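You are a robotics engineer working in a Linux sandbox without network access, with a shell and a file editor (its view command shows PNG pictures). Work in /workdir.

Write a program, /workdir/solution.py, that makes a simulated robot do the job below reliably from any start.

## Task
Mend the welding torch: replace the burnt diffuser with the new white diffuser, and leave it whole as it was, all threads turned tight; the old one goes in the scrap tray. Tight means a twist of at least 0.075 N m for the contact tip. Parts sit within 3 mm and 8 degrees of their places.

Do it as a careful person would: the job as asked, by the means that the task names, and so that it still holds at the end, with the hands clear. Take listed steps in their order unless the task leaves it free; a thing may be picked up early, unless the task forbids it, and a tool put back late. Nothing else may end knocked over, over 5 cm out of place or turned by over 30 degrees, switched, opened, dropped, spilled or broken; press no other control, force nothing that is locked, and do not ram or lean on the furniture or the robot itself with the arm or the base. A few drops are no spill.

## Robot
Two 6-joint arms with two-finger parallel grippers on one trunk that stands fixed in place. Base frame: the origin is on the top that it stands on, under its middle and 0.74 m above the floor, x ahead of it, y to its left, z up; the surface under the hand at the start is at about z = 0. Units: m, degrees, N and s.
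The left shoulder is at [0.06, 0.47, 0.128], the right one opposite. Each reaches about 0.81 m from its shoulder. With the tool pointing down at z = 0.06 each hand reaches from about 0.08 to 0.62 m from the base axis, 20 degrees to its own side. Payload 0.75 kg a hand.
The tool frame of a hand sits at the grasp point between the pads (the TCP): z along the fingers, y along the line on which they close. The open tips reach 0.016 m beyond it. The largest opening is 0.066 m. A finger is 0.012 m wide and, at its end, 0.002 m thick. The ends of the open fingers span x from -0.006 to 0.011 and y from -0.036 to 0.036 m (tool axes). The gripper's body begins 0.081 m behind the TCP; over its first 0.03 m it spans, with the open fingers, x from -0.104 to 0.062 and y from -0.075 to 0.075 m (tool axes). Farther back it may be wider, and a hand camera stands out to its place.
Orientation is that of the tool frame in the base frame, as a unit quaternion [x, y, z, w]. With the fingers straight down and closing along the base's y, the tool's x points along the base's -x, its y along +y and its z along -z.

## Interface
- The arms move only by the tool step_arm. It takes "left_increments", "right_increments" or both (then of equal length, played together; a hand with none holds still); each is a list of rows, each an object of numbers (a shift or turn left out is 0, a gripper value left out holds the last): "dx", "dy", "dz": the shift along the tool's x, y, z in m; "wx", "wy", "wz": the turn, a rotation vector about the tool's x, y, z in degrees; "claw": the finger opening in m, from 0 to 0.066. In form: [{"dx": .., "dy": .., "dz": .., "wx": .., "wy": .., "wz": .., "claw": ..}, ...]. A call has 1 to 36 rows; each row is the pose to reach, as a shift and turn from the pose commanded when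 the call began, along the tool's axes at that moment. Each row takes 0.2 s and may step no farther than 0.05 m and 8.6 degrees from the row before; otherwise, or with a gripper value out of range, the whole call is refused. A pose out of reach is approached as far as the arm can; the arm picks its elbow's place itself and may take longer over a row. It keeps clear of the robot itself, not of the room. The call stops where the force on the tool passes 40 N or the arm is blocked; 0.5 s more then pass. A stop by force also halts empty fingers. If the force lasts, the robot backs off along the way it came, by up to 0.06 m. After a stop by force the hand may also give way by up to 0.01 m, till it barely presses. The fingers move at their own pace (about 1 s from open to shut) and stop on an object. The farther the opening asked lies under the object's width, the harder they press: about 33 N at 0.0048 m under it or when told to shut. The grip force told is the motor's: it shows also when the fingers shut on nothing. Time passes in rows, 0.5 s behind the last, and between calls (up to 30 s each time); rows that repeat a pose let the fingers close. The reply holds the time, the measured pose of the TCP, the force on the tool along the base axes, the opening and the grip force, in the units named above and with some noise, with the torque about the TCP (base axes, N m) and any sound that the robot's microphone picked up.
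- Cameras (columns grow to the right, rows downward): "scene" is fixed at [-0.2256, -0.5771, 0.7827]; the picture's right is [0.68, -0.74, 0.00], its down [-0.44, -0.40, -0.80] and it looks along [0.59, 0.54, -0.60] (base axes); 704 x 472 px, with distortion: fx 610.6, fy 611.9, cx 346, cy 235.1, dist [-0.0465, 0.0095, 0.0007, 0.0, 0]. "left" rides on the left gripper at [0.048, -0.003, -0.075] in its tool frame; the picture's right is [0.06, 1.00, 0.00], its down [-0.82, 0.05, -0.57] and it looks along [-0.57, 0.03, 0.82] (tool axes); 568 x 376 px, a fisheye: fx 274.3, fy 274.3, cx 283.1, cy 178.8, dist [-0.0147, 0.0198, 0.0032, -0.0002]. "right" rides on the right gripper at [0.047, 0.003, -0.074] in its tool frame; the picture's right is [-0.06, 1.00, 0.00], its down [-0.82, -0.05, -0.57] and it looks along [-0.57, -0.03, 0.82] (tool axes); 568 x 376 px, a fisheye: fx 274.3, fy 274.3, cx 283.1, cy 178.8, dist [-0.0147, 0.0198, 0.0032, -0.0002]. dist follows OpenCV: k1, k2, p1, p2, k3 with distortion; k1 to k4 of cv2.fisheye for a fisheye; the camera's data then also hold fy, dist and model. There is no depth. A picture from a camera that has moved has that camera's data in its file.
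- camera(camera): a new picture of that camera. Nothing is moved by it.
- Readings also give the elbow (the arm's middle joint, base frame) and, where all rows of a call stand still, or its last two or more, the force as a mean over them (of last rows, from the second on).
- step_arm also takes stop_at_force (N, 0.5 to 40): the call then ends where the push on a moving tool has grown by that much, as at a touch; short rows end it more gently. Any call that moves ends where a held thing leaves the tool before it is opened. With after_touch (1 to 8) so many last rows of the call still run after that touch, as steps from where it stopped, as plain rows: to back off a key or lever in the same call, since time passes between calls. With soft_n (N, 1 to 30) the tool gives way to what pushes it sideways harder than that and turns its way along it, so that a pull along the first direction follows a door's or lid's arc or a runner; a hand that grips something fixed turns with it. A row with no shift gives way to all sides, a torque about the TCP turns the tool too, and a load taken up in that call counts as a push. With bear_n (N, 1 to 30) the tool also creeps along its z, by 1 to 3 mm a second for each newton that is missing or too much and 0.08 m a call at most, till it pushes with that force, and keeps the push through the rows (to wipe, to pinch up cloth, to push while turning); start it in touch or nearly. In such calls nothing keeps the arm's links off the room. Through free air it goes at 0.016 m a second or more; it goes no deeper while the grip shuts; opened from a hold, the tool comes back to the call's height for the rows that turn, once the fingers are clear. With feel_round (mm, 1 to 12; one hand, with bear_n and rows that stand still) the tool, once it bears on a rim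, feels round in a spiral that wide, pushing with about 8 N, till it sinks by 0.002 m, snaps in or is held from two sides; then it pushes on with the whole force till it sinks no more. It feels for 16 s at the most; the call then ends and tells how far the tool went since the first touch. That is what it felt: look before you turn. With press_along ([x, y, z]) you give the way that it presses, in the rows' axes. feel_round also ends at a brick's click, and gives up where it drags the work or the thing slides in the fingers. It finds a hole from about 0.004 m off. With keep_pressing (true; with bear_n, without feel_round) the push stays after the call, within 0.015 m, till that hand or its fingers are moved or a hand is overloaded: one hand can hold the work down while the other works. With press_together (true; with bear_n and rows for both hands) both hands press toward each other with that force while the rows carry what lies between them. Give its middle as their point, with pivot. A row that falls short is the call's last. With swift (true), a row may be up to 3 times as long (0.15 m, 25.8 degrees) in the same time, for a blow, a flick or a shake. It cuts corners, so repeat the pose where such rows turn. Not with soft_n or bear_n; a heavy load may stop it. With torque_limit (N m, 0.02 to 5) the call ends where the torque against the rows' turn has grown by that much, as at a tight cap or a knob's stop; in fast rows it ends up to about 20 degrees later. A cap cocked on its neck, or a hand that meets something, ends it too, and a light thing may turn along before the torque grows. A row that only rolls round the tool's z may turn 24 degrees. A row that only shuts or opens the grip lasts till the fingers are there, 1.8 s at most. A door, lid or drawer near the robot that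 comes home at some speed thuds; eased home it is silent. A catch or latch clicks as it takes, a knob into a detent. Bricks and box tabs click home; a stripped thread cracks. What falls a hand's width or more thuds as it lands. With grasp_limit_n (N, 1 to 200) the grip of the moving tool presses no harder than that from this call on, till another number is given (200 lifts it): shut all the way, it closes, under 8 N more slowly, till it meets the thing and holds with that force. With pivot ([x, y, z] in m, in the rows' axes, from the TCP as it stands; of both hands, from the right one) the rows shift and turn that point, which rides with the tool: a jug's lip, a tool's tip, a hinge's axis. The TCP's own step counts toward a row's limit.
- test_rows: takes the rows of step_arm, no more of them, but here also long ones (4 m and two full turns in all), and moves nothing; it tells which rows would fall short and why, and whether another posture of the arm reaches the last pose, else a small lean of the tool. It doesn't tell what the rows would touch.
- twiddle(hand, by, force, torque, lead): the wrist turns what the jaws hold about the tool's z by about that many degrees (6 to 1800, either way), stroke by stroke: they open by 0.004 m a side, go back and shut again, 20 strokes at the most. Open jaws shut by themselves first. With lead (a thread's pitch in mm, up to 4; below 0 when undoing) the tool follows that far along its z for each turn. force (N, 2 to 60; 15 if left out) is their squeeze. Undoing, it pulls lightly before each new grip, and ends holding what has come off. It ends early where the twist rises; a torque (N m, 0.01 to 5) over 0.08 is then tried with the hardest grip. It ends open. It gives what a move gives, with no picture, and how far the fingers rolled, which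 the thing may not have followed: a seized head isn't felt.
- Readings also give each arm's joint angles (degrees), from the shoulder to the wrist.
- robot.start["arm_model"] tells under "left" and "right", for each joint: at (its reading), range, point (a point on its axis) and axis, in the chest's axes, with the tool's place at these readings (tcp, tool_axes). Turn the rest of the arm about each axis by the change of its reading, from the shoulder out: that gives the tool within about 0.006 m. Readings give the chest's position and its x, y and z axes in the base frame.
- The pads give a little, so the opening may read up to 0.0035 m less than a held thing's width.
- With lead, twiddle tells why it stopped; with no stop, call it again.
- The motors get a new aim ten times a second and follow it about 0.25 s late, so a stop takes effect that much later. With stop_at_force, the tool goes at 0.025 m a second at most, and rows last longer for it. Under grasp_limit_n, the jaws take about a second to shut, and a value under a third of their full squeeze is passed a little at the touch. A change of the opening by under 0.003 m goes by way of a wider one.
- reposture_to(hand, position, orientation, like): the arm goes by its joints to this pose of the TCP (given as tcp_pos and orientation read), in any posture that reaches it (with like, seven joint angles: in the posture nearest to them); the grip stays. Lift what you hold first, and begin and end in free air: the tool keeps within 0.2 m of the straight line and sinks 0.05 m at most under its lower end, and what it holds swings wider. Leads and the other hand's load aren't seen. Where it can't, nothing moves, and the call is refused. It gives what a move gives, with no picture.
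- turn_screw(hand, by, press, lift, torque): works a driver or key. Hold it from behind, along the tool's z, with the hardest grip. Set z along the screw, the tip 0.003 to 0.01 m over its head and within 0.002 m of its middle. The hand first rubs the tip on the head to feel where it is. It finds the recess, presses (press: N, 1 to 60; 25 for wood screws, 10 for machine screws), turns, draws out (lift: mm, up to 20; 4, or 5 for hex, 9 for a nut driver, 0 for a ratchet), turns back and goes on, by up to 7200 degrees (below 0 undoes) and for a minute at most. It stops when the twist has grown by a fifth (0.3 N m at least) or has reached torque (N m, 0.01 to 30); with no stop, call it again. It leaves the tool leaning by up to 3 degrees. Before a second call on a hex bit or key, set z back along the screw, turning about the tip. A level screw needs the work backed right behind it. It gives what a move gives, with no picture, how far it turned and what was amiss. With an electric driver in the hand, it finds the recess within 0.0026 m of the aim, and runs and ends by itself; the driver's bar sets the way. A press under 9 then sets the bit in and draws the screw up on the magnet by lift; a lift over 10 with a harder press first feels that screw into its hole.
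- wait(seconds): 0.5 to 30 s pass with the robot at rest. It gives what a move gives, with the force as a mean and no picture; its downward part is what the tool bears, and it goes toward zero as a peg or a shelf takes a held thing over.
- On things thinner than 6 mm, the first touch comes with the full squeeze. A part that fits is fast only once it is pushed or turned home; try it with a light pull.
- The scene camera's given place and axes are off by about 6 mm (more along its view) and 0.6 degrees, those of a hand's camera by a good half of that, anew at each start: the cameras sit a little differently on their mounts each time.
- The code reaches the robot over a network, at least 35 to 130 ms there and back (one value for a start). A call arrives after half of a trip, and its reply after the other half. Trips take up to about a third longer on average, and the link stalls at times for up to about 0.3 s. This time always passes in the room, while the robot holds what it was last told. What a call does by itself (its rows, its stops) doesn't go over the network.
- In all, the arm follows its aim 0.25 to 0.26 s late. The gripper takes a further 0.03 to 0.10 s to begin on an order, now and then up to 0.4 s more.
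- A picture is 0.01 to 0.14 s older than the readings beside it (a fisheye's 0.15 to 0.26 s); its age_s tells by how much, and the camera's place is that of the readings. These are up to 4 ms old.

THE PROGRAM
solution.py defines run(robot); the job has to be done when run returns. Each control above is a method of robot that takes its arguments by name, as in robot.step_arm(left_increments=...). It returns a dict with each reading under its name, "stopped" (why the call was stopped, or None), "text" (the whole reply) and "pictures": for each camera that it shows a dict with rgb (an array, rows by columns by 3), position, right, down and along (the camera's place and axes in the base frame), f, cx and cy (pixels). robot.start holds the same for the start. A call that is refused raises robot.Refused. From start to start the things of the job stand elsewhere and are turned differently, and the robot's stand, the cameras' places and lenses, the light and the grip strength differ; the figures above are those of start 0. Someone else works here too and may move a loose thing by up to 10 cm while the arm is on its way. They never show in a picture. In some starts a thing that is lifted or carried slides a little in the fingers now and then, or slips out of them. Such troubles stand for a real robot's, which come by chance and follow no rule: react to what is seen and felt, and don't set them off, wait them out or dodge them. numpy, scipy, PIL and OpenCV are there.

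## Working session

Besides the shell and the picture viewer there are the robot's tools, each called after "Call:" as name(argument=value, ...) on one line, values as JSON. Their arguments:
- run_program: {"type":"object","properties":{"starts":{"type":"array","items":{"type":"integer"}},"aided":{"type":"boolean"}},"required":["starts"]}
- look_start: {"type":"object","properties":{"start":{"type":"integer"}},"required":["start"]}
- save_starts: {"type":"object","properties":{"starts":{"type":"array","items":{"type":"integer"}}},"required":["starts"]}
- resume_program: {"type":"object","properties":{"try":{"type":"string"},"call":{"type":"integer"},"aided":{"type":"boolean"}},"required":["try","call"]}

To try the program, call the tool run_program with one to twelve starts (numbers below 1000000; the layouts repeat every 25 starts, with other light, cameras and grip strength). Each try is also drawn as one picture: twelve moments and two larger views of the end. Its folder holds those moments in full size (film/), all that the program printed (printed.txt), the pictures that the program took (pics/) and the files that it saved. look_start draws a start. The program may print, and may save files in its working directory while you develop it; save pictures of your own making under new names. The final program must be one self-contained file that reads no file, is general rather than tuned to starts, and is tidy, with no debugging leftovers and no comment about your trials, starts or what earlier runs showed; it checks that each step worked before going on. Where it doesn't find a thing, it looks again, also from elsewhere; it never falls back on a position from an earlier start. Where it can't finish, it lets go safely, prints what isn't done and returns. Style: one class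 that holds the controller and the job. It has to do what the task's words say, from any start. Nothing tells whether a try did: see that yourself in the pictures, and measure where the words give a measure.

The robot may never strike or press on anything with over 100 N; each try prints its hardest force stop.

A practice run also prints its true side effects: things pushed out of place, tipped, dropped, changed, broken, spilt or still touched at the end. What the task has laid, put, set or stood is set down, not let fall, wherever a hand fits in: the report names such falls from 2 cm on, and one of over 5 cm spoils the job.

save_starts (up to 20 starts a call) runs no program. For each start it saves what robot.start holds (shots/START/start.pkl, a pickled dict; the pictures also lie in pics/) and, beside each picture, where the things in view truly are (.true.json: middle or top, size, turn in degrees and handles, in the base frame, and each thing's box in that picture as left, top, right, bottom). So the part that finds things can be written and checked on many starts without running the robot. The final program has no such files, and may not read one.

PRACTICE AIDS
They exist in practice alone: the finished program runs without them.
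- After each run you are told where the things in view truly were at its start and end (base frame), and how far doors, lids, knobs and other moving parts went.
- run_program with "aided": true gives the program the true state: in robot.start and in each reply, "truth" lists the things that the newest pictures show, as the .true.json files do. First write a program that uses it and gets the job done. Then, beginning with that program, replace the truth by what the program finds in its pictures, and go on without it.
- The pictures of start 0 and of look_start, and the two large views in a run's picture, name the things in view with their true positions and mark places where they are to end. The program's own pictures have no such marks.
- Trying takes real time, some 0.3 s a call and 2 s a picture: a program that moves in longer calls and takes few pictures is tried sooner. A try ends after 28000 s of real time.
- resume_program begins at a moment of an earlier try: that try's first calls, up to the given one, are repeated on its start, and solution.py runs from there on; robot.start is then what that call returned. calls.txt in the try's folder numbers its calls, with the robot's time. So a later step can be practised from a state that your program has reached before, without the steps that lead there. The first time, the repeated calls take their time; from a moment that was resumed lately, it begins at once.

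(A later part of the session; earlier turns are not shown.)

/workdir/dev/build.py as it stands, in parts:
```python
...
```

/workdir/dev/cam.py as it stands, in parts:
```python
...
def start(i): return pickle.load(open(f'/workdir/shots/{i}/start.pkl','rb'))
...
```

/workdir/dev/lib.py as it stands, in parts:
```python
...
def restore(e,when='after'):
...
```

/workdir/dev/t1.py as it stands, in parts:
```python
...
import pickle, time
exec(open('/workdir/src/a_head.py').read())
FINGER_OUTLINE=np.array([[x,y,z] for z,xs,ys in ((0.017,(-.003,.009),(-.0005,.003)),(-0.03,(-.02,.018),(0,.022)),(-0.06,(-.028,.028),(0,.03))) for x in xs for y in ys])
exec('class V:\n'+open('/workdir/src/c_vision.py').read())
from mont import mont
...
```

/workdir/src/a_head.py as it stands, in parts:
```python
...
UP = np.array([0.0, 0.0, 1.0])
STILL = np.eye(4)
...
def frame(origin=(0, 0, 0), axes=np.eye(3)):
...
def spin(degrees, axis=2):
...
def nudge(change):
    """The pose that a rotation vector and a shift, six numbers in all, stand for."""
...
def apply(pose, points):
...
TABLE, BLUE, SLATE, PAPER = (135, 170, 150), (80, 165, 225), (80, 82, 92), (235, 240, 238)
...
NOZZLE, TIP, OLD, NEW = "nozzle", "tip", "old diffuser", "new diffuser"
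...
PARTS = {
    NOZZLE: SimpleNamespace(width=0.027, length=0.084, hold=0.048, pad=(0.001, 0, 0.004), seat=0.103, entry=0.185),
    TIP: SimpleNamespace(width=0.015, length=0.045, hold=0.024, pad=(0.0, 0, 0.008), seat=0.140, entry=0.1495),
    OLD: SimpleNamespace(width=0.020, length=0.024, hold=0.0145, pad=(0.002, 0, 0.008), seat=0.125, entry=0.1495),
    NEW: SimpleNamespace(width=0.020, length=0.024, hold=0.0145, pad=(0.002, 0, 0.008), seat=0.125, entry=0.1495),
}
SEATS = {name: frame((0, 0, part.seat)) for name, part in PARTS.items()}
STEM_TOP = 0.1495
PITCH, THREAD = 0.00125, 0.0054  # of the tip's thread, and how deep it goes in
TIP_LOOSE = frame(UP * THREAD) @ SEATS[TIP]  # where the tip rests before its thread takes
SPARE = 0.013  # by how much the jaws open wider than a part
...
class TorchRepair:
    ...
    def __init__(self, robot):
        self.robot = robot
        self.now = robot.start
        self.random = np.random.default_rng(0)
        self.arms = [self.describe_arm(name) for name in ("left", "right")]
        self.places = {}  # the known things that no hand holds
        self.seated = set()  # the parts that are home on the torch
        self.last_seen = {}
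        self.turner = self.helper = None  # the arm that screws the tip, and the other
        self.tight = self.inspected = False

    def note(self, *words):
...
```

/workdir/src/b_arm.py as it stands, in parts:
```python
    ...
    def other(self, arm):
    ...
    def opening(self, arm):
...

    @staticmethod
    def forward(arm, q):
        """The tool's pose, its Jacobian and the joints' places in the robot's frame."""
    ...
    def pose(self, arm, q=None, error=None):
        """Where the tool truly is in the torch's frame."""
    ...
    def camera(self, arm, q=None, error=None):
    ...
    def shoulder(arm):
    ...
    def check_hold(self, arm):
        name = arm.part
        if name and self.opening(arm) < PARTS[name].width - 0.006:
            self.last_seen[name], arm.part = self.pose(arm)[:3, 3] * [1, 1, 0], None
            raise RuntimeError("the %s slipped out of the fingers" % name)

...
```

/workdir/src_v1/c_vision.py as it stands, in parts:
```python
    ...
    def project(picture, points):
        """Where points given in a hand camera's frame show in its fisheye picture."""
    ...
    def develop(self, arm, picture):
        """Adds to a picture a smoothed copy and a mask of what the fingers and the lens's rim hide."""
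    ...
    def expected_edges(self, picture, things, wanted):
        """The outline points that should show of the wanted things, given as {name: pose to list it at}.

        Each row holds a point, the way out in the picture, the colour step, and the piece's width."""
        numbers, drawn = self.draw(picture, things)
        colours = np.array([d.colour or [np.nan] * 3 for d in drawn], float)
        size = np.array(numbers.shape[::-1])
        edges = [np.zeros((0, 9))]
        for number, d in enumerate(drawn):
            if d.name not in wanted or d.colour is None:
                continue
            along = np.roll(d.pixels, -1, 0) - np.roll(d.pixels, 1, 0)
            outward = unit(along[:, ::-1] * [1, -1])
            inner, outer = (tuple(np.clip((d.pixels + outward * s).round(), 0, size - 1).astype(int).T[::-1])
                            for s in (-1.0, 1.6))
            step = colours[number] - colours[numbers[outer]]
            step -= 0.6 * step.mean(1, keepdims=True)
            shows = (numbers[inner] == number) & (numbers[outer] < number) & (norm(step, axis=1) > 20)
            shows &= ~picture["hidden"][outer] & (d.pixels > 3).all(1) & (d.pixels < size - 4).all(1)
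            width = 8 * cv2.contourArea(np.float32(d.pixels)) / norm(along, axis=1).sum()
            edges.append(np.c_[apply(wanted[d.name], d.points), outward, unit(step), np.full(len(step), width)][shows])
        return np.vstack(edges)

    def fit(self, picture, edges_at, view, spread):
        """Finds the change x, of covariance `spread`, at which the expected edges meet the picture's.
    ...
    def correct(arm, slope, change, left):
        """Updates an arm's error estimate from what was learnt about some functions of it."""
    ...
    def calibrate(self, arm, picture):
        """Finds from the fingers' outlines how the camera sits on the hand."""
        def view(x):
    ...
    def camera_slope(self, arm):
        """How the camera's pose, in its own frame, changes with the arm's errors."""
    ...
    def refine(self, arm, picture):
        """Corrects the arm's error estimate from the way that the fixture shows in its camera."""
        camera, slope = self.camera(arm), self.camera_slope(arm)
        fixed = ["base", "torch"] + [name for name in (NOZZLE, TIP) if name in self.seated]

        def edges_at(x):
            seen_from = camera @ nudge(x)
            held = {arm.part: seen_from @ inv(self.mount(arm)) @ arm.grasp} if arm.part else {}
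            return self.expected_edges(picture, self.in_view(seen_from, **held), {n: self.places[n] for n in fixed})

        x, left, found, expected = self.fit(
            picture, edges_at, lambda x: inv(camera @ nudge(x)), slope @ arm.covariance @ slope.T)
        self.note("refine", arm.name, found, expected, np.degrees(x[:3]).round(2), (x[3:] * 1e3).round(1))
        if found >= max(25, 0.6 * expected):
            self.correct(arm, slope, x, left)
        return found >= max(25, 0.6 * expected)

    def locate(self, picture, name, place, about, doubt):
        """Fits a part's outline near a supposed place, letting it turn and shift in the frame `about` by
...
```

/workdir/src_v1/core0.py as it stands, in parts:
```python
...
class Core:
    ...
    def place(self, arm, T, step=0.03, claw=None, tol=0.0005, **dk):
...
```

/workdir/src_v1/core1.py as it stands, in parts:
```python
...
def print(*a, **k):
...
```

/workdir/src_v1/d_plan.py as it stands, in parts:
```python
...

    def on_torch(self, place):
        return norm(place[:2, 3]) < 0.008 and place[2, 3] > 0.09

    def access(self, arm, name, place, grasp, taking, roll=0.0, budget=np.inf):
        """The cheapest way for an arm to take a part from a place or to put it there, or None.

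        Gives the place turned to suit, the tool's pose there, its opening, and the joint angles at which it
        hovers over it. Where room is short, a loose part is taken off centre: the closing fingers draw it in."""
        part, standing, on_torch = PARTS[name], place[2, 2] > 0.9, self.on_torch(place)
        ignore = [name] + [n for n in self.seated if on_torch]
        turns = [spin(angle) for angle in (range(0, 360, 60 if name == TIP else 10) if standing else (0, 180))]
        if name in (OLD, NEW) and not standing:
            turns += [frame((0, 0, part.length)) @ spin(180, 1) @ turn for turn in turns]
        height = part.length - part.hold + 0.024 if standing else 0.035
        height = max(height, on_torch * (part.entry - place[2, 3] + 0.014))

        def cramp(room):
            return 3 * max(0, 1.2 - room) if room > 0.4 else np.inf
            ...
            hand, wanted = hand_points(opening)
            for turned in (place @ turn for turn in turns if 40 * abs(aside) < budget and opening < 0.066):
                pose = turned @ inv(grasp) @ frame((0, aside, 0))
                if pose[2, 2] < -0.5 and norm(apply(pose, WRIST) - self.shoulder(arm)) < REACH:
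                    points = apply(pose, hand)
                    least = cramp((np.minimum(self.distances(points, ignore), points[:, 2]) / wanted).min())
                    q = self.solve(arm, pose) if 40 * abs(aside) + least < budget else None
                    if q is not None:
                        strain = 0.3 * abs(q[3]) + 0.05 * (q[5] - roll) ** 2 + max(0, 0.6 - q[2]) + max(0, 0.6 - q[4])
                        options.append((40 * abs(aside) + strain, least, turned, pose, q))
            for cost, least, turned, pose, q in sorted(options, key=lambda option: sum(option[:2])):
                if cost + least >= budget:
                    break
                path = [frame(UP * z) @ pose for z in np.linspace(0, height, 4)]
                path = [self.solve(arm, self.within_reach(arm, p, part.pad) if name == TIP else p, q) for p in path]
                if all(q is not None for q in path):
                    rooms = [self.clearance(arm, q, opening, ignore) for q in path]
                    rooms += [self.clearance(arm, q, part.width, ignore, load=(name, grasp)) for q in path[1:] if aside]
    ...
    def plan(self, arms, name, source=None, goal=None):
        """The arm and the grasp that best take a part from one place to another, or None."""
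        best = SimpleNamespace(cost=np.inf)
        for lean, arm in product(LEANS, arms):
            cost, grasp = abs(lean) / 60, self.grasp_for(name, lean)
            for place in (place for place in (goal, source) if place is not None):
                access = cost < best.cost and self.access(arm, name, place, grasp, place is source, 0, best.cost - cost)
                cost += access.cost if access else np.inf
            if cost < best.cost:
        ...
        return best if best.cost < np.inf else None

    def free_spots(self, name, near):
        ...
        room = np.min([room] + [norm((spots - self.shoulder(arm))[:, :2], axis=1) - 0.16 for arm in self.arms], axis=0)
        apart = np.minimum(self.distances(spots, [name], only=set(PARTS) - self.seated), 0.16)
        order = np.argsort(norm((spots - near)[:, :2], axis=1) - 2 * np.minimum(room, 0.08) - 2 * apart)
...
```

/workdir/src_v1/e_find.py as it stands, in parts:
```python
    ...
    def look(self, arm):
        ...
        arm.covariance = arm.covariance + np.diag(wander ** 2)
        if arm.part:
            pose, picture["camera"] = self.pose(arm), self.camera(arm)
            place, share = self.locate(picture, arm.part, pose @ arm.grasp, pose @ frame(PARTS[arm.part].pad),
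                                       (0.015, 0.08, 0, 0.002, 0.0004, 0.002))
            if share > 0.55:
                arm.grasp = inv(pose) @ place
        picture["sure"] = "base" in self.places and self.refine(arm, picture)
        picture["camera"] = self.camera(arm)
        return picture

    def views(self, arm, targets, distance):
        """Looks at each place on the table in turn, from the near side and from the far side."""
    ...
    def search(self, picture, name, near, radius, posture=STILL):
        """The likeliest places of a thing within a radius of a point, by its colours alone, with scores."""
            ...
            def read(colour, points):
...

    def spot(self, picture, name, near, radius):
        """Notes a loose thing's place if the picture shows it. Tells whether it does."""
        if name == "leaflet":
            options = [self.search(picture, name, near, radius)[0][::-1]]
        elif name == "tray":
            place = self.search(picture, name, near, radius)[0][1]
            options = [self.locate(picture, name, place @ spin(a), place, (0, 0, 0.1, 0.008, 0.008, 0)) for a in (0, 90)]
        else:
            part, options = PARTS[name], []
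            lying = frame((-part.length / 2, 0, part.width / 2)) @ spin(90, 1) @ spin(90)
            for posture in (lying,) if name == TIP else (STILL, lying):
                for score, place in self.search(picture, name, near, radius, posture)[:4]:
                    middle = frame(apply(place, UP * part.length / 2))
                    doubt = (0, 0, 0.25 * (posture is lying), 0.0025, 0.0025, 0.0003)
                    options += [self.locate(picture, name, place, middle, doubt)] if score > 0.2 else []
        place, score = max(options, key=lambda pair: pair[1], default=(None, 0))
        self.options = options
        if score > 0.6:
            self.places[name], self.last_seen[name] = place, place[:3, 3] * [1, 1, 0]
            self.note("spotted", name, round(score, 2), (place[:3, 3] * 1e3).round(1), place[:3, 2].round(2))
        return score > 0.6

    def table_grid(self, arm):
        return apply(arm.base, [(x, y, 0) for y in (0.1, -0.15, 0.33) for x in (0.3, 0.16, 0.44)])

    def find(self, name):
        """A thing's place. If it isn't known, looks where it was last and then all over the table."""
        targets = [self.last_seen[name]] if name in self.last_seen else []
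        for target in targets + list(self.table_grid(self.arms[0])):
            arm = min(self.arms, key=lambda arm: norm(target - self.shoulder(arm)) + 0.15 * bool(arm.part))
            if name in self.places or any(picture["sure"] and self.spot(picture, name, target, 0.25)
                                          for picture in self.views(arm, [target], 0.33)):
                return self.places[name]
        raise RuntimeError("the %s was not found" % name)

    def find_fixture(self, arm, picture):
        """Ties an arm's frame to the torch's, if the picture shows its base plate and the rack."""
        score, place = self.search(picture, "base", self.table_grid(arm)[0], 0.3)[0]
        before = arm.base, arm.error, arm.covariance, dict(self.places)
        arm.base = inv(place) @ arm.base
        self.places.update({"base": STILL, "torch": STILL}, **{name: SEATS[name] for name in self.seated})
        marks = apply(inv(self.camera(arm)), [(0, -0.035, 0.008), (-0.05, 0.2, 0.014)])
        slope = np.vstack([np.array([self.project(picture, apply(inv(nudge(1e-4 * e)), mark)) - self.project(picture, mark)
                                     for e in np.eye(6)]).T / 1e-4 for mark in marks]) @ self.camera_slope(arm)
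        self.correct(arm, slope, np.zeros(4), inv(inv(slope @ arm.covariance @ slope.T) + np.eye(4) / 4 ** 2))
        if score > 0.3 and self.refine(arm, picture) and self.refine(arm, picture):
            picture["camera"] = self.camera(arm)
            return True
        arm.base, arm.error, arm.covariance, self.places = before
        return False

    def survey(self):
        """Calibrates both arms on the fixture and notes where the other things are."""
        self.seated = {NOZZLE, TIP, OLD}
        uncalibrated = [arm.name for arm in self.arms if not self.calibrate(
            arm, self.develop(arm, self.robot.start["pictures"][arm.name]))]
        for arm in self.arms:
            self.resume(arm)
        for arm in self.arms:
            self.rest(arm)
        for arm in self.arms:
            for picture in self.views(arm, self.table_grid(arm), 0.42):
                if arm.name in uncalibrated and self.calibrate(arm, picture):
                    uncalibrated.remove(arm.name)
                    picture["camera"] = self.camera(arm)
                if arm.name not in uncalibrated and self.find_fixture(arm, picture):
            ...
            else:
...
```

View /tmp/a.png

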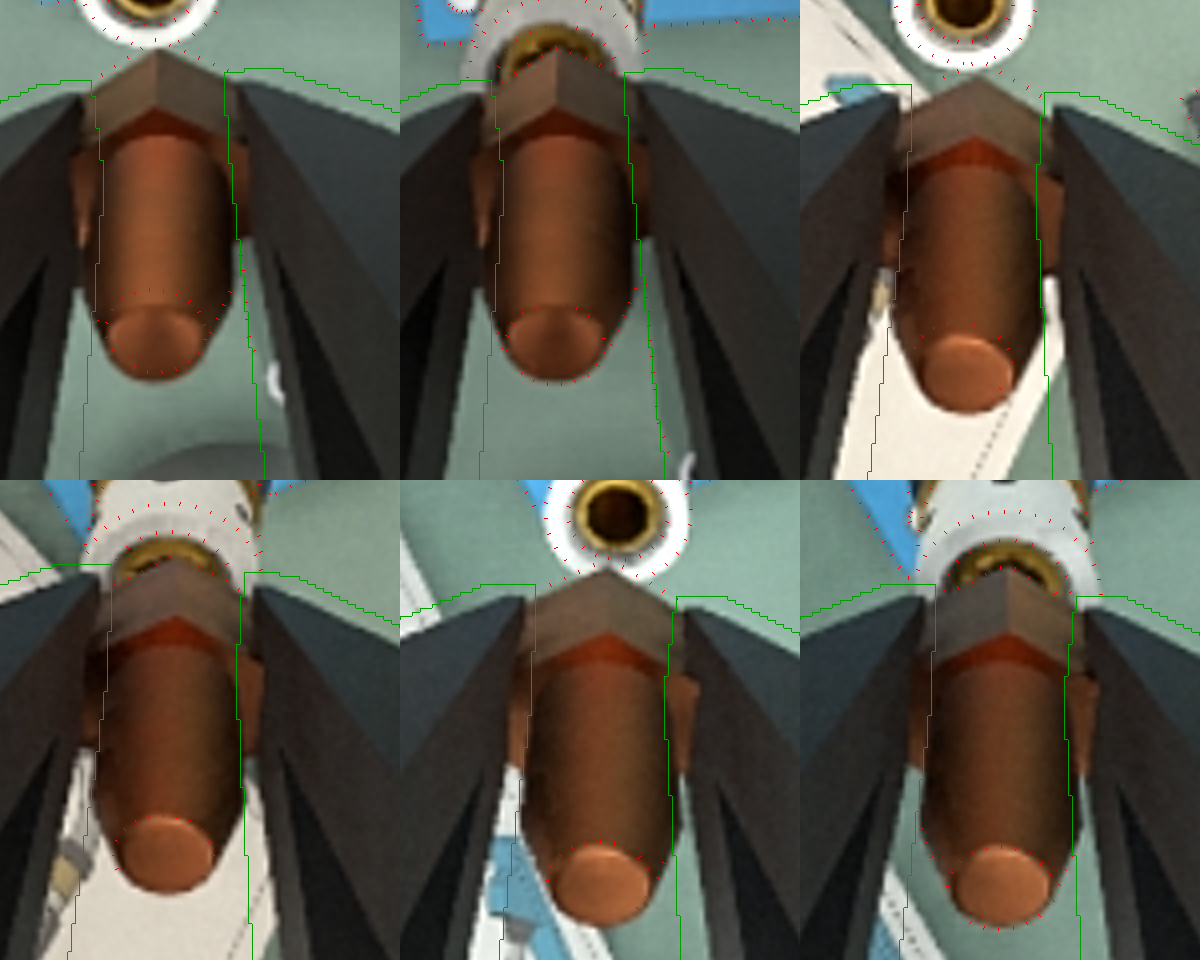

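```bash
cd /workdir; cat > /tmp/t2.py <<'EOF'
exec(open('dev/lib.py').read())
import glob
np.set_printoptions(precision=1,suppress=True,linewidth=200,formatter={'float':lambda x:'%5.1f'%x})
T={NOZZLE:"gas nozzle",TIP:"contact tip",OLD:"burnt diffuser",NEW:"white diffuser"}
cases=[('013_start12',[8,11,12,14]),('013_start13',[16,21,23,24,25,26]),('013_start3',[8,13,15,16,17,18]),('013_start9',[8,13,15,16,17,18,20,22,23])]
for run,idx in cases:
    L=pickle.load(open(f'runs/{run}/log.pkl','rb'))
    for i in idx:
        e=L[i]; v,arm,pic=restore(e,'after'); v.quiet=True; arm.grasp=pickle.loads(e['before'])['arms'][arm.name=='right'].grasp
        name=arm.part; pose=v.pose(arm); place=pose@arm.grasp; pads=pose@frame(PARTS[name].pad)
        t=[x for x in e['truth'] if x['name']==T[name]][0]; c=np.array(t['centre'])-e['origin']; mid=UP*PARTS[name].length/2
        d=lambda p: pose[:3,:3].T@(apply(p,mid)-c)*1e3
        tl=lambda p: np.degrees(np.arccos(np.clip(p[2,2],-1,1)))
        t0=time.time()
        h0=v.locate(pic,name,place,pads,(0.008,0.008,0,0.0008,0.0004,0.0008))
        sl=np.arange(0,PARTS[name].length-PARTS[name].hold+0.008,0.005)
        about=lambda s: frame(pads[:3,3],place[:3,:3])
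        h1=max((v.locate(pic,name,place@frame(-UP*s),about(s),(0.008,0.008,0,0.0006,0.0006,0.003)) for s in sl),key=lambda p:p[1])
        h2=max((v.locate(pic,name,pads@spin(a,1)@inv(pads)@h1[0],pads,(0.008,0.1,0,0.002,0.0004,0.002)) for a in (0,-15,15)),key=lambda p:p[1])
        print(run[4:].ljust(8),'%2d'%i,name[:3],'was',d(place),'%.1f/%d'%(tl(place),t['tilt']),*['| %.2f %s %.1f'%(h[1],d(h[0]),tl(h[0])) for h in (h0,h1,h2)],'%.1fs'%(time.time()-t0))
EOF
OMP_NUM_THREADS=1 python3 /tmp/t2.py
```

```text
start12   8 new was [ -1.5   2.7  -0.6] 0.1/0 | 0.65 [ -1.6   2.8   0.5] 0.4 | 0.69 [ -2.1   2.8   1.5] 0.3 | 0.69 [ -2.0   2.8   1.3] 1.0 0.8s
start12  11 noz was [ -0.2  -0.5 -20.9] 0.8/1 | 0.22 [  0.2  -0.6 -20.0] 0.9 | 0.83 [  0.2  -0.5  -0.1] 0.9 | 0.83 [  0.4  -0.6  -0.6] 0.9 1.4s
start12  12 noz was [ -1.0  -0.8 -38.3] 0.3/1 | 0.24 [ -0.6  -0.9 -38.1] 0.5 | 0.89 [ -0.0  -0.6  -0.2] 0.7 | 0.89 [  0.1  -0.6  -0.2] 0.8 1.4s
start12  14 noz was [ -1.1  -1.8 -39.8] 0.2/2 | 0.20 [ -2.8  -2.1 -42.1] 0.8 | 0.73 [  0.2  -1.4  -1.2] 0.8 | 0.89 [  0.9  -1.3  -0.5] 2.2 1.4s
start13  16 noz was [  0.4   1.0  -0.6] 1.0/1 | 0.94 [  0.1   1.0   0.1] 0.6 | 0.95 [ -0.0   0.9   0.3] 0.5 | 0.94 [  0.1   1.0   0.0] 0.7 1.5s
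start13  21 old was [  0.5  -0.3   0.8] 0.2/0 | 0.75 [  0.4  -0.3  -0.4] 0.2 | 0.75 [  0.3  -0.3  -0.3] 0.3 | 0.77 [  0.6  -0.3  -1.1] 0.6 0.7s
start13  23 new was [ -1.1   0.3   0.3] 1.1/1 | 0.58 [ -1.2   0.4   0.8] 0.9 | 0.59 [ -1.6   0.5   1.5] 1.0 | 0.58 [ -1.4   0.5   1.0] 0.5 0.7s
start13  24 new was [ -1.5  -0.2   1.7] 0.7/1 | 0.61 [ -1.5  -0.2   1.7] 0.8 | 0.61 [ -1.5  -0.2   1.7] 0.8 | 0.63 [ -1.6  -0.2   1.9] 1.0 0.7s
start13  25 tip was [  1.1   0.2  -1.1] 0.3/1 | 0.78 [  0.5   0.2  -1.7] 0.4 | 0.76 [  0.7   0.2  -1.9] 0.4 | 0.78 [  0.3   0.2  -1.2] 0.9 0.8s
start13  26 tip was [  0.7  -0.1  -1.0] 0.5/1 | 0.55 [  0.8  -0.1  -1.0] 0.6 | 0.59 [  0.3  -0.2  -0.4] 0.6 | 0.60 [  2.6  -0.2  -1.0] 5.5 0.8s
start3    8 noz was [  0.4  -1.1  -1.2] 0.3/0 | 0.94 [  0.8  -1.1  -0.5] 0.5 | 0.94 [  0.8  -1.1  -0.5] 0.5 | 0.94 [  0.8  -1.1  -0.5] 0.5 1.3s
start3   13 old was [  1.0  -1.2   0.2] 0.1/0 | 0.62 [  0.7  -1.3  -0.0] 0.1 | 0.65 [  0.8  -1.3  -0.1] 0.0 | 0.77 [  0.9  -1.3  -0.3] 2.5 0.7s
start3   15 new was [  0.4  -0.4   0.8] 0.3/0 | 0.61 [  0.5  -0.5   0.6] 0.3 | 0.65 [  0.1  -0.5   1.3] 0.3 | 0.60 [  2.0  -0.6   1.4] 8.7 0.6s
start3   16 new was [  0.7   0.1   0.2] 0.4/0 | 0.57 [  0.6   0.1   0.3] 0.4 | 0.64 [  0.2   0.1   1.0] 0.4 | 0.58 [  0.1   0.0  -1.1] 6.1 0.7s
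start3   17 tip was [  1.2  -0.4  -0.9] 0.3/1 | 0.64 [  0.1  -0.3  -1.0] 0.3 | 0.64 [ -0.1  -0.3  -0.6] 0.3 | 0.65 [ -0.1  -0.3  -0.8] 0.6 0.7s
start3   18 tip was [  1.1   0.2  -1.1] 0.1/1 | 0.37 [  1.0   0.3  -1.1] 0.2 | 0.44 [  1.1   0.7   5.3] 0.3 | 0.56 [ -2.9   0.5   4.8] 26.8 0.7s
start9    8 noz was [  0.9  -1.7  -1.3] 0.3/1 | 0.93 [  1.1  -1.7  -1.0] 0.6 | 0.95 [  1.0  -1.7  -1.0] 0.6 | 0.93 [  1.1  -1.7  -1.1] 0.7 1.4s
start9   13 old was [  1.7  11.9  -0.5] 0.1/2 | 0.55 [  4.0  11.7   0.5] 0.2 | 0.57 [  2.6  11.8   4.5] 0.4 | 0.64 [  4.0  11.7   1.8] 2.1 0.8s
start9   15 new was [ -0.7  -0.1  -0.3] 0.2/0 | 0.64 [ -0.5   0.0  -1.2] 0.2 | 0.64 [ -0.6   0.1  -1.0] 0.3 | 0.71 [ -0.1  -0.1  -1.7] 0.9 0.7s
start9   16 new was [  0.6  -0.1  -1.8] 0.2/1 | 0.71 [  0.8  -0.2  -2.1] 0.1 | 0.68 [  0.8  -0.3  -2.1] 0.1 | 0.68 [  0.9  -0.3  -2.2] 0.1 0.7s
start9   17 new was [ -1.8  -1.0   2.6] 0.5/10 | 0.47 [ -2.4  -1.0   3.7] 0.6 | 0.42 [ -2.3  -0.9   3.7] 0.5 | 0.84 [ -2.2  -0.9   2.7] 8.5 0.7s
start9   18 new was [ -0.4   1.1  -0.5] 0.7/2 | 0.64 [ -0.2   1.2  -0.6] 0.7 | 0.65 [ -0.4   1.2  -0.4] 0.7 | 0.65 [ -0.2   1.2  -0.6] 0.8 0.6s
start9   20 new was [  0.1   0.3   0.4] 0.7/1 | 0.62 [ -0.3   0.1   0.7] 1.0 | 0.62 [ -0.3   0.1   0.6] 1.0 | 0.53 [  0.9   0.2  -2.3] 1.0 0.7s
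start9   22 tip was [  1.1  -0.1  -0.9] 3.3/3 | 0.74 [  0.7  -0.0  -1.1] 3.4 | 0.75 [  0.7   0.0  -1.1] 3.3 | 0.76 [  1.1  -0.1  -2.0] 3.1 0.7s
start9   23 tip was [  1.2   0.0  -1.7] 0.8/1 | 0.53 [  1.3   0.1  -1.7] 0.9 | 0.60 [  0.9   0.1  -1.2] 0.9 | 0.65 [  4.0  -0.1  -2.8] 4.8 0.8s
```

```bash
cd /workdir; python3 - <<'EOF'
import json,glob
ys=set()
for i in range(25):
    T={}
    for f in glob.glob(f'shots/{i}/**/*.true.json',recursive=True):
        d=json.load(open(f)); d=d if isinstance(d,list) else d.get('things',d)
        for t in d: T[t['name']]=t
    ys.add(tuple((n,T[n].get('yaw')) for n in ('gas nozzle','contact tip') if n in T))
print(ys)
EOF
python3 - <<'EOF'
c=open('/workdir/src/c_vision.py').read()
c=c.replace('''        colours = np.array([d.colour or [np.nan] * 3 for d in drawn], float)
''','''        colours = np.array([PAPER if d.name == "leaflet" else d.colour or [np.nan] * 3 for d in drawn], float)
''')
c=c.rstrip('\n')+'''

    def locate_along(self, picture, name, place, travel, turning=0.0):
        """The best fit of a part that may have slid along its own axis by up to a distance."""
        places = [place @ frame(UP * z) for z in np.linspace(0, travel, 2 + int(abs(travel) / 0.005))]
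        fits = [self.locate(picture, name, p, p, (0.004, 0.004, turning, 0.0006, 0.0006, 0.003)) for p in places]
        return max(fits, key=lambda fit: fit[1])

    def follow_grasp(self, arm, picture):
        """Corrects the held part's place in the hand where the picture clearly shows it slid or swung."""
        name, part, pose = arm.part, PARTS[arm.part], self.pose(arm)
        pads = pose @ frame(part.pad)
        _, best = self.locate(picture, name, pose @ arm.grasp, pads, (0.008, 0.008, 0, 0.0008, 0.0004, 0.0008))
        if best > 0.75:
            return
        top = apply(inv(arm.grasp), part.pad)[2] - part.length
        slid = self.locate_along(picture, name, pose @ arm.grasp @ frame(UP * 0.01), top - 0.016)
        swung = max((self.locate(picture, name, pads @ spin(angle, 1) @ inv(pads) @ place, pads,
                                 (0.008, 0.1, 0, 0.002, 0.0004, 0.002))
                     for place in (pose @ arm.grasp, slid[0]) for angle in (0, -15, 15)), key=lambda fit: fit[1])
        for place, share in (slid, swung):
            if share > max(0.6, best + 0.18):
                arm.grasp, best = inv(pose) @ place, share
                self.note("GRASP changed", name, round(share, 2), (arm.grasp[:3, 3] * 1e3).round(1))
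'''
open('/workdir/src/c_vision.py','w').write(c)

e=open('/workdir/src/e_find.py').read()
i=e.index("        if arm.part:\n            pose, picture"); j=e.index('        picture["camera"] = self.camera(arm)\n        return picture')
e=e[:i]+'''        if arm.part:
            picture["camera"] = self.camera(arm)
            self.follow_grasp(arm, picture)
        picture["sure"] = arm.tied and self.refine(arm, picture)
'''+e[j:]
i=e.index("    def spot(");j=e.index("    def table_grid")
e=e[:i]+'''    def spot(self, picture, name, near, radius):
        """Notes a thing's place if the picture shows it. Tells whether it does."""
        if name == "leaflet":
            options = [self.search(picture, name, near, radius)[0][::-1]]
        elif name == "tray":
            place = self.search(picture, name, near, radius)[0][1]
            options = [self.locate(picture, name, place @ spin(a), place, (0, 0, 0.1, 0.008, 0.008, 0)) for a in (0, 90)]
        else:
            part, options = PARTS[name], []
            lying = frame((-part.length / 2, 0, part.width / 2)) @ spin(90, 1) @ spin(90)
            for posture in (lying,) if name == TIP else (STILL, lying):
                for score, place in self.search(picture, name, near, radius, posture)[:4]:
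                    middle = frame(apply(place, UP * part.length / 2))
                    doubt = (0, 0, 0.25 * (posture is lying), 0.0025, 0.0025, 0.0003)
                    options += [self.locate(picture, name, place, middle, doubt)] if score > 0.2 else []
            if norm(near[:2]) < 0.025 and name in self.handled and picture["sure"]:
                options.append(self.locate_along(picture, name, SEATS[name], STEM_TOP - part.seat, 0.3 * (name == TIP)))
        place, score = max(options, key=lambda pair: pair[1], default=(None, 0))
        self.options = options
        if score > 0.6:
            self.note_place(name, place)
            self.note("spotted", name, round(score, 2), (place[:3, 3] * 1e3).round(1), place[:3, 2].round(2))
        return score > 0.6

    def note_place(self, name, place):
        self.places[name], self.last_seen[name] = place, place[:3, 3] * [1, 1, 0]

    def seated(self, name):
        """Tells whether a part is on the torch, home or not."""
        return name in self.places and self.on_torch(self.places[name])

    def home(self, name):
        return self.seated(name) and self.places[name][2, 3] < PARTS[name].seat + 0.0025

'''+e[j:]
i=e.index("    def find(");
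e=e[:i]+'''    def find(self, name):
        """A thing's place. If it isn't known, looks where it was last and then all over the table."""
        targets = [self.last_seen[name]] if name in self.last_seen else []
        for target in targets + list(self.table_grid(self.arms[0])):
            arm = min(self.arms, key=lambda arm: norm(target - self.shoulder(arm)) + 0.15 * bool(arm.part))
            if name in self.places or any(self.spot(picture, name, target, 0.25) for picture in self.views(arm, [target], 0.33)):
                return self.places[name]
        raise RuntimeError("the %s was not found" % name)

    def find_fixture(self, arm, picture):
        """Ties an arm's frame to the torch's, if the picture shows its base plate and the rack."""
        score, place = self.search(picture, "base", self.table_grid(arm)[0], 0.3)[0]
        before = arm.base, arm.error, arm.covariance, dict(self.places)
        arm.base = inv(place) @ arm.base
        self.places.update({"base": STILL, "torch": STILL}, **{name: SEATS[name] for name in (NOZZLE, TIP, OLD)})
        marks = apply(inv(self.camera(arm)), [(0, -0.035, 0.008), (-0.05, 0.2, 0.014)])
        slope = np.vstack([np.array([self.project(picture, apply(inv(nudge(1e-4 * e)), mark)) - self.project(picture, mark)
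                                     for e in np.eye(6)]).T / 1e-4 for mark in marks]) @ self.camera_slope(arm)
        self.correct(arm, slope, np.zeros(4), inv(inv(slope @ arm.covariance @ slope.T) + np.eye(4) / 4 ** 2))
        arm.tied = picture["sure"] = score > 0.3 and self.refine(arm, picture) and self.refine(arm, picture)
        if not arm.tied:
            arm.base, arm.error, arm.covariance, self.places = before
        elif not self.other(arm).tied:
            self.other(arm).base = arm.base
        picture["camera"] = self.camera(arm)
        return arm.tied

    def survey(self, arm):
        """Calibrates an arm on its own fingers and on the fixture, and notes the other things in view."""
        calibrated = self.calibrate(arm, self.develop(arm, self.robot.start["pictures"][arm.name], self.robot.start))
        for picture in self.views(arm, self.table_grid(arm), 0.42):
            calibrated = calibrated or self.calibrate(arm, picture)
            picture["camera"] = self.camera(arm)
            if calibrated and self.find_fixture(arm, picture):
                break
        else:
            raise RuntimeError("the %s hand didn't find the torch" % arm.name)
        for picture in chain([picture], self.views(arm, [np.array([0, 0.04, 0])], 0.36)):
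            for name in ("leaflet", "tray", NEW):
                if name not in self.places and picture["sure"]:
                    self.spot(picture, name, (0, 0), 0.35)
'''
e=e.replace("self.develop(arm, self.robot.start[\"pictures\"][arm.name], self.robot.start)","self.develop(arm, self.robot.start[\"pictures\"][arm.name])")
open('/workdir/src/e_find.py','w').write(e)

c=open('/workdir/src/c_vision.py').read()
c=c.replace("if name in self.seated]","if self.home(name)]")
open('/workdir/src/c_vision.py','w').write(c)

d=open('/workdir/src/d_plan.py').read()
d=d.replace("ignore = [name] + [n for n in self.seated if on_torch]","ignore = [name] + [n for n in PARTS if on_torch and self.seated(n)]")
d=d.replace("only=set(PARTS) - self.seated)","only=[n for n in PARTS if not self.seated(n)])")
d=d.replace("taking, roll=0.0, budget=np.inf):","taking, roll=None, budget=np.inf):")
d=d.replace('''                        strain = 0.3 * abs(q[3]) + 0.05 * (q[5] - roll) ** 2 + max(0, 0.6 - q[2]) + max(0, 0.6 - q[4])
''','''                        strain = 0.3 * abs(q[3]) + max(0, 0.6 - q[2]) + max(0, 0.6 - q[4])
                        strain += 0.05 * q[5] ** 2 if roll is None else (q[5] - np.radians(roll)) ** 2
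''')
d=d.replace("place is source, 0, best.cost - cost)","place is source, None, best.cost - cost)")
d=d.replace("    def on_torch(self, place):","    @staticmethod\n    def on_torch(place):")
open('/workdir/src/d_plan.py','w').write(d)

a=open('/workdir/src/a_head.py').read()
a=a.replace("        self.seated = set()  # the parts that are home on the torch\n","        self.handled = set()  # the parts that have been picked up\n")
a=a.replace("self.tight = self.inspected = False","self.tight = False")
a=a.replace('''TIP_LOOSE = frame(''','''BINDING, TIGHT = 0.09, 0.24  # the twists, with the wrist's friction, at which the tip begins to bind and is tight
TIP_LOOSE = frame(''')
open('/workdir/src/a_head.py','w').write(a)

b=open('/workdir/src/b_arm.py').read()
b=b.replace("if name and self.opening(arm) < PARTS[name].width - 0.006:","if name and self.opening(arm) < PARTS[name].width / 2:")
open('/workdir/src/b_arm.py','w').write(b)
EOF
grep -n "seated" src/[a-e]_*.py
```

```text
{(('gas nozzle', -90.0), ('contact tip', -90.0)), (('gas nozzle', -90.0),)}
src/d_plan.py:52:        ignore = [name] + [n for n in PARTS if on_torch and self.seated(n)]
src/d_plan.py:107:        apart = np.minimum(self.distances(spots, [name], only=[n for n in PARTS if not self.seated(n)]), 0.16)
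src/e_find.py:127:    def seated(self, name):
src/e_find.py:132:        return self.seated(name) and self.places[name][2, 3] < PARTS[name].seat + 0.0025
```

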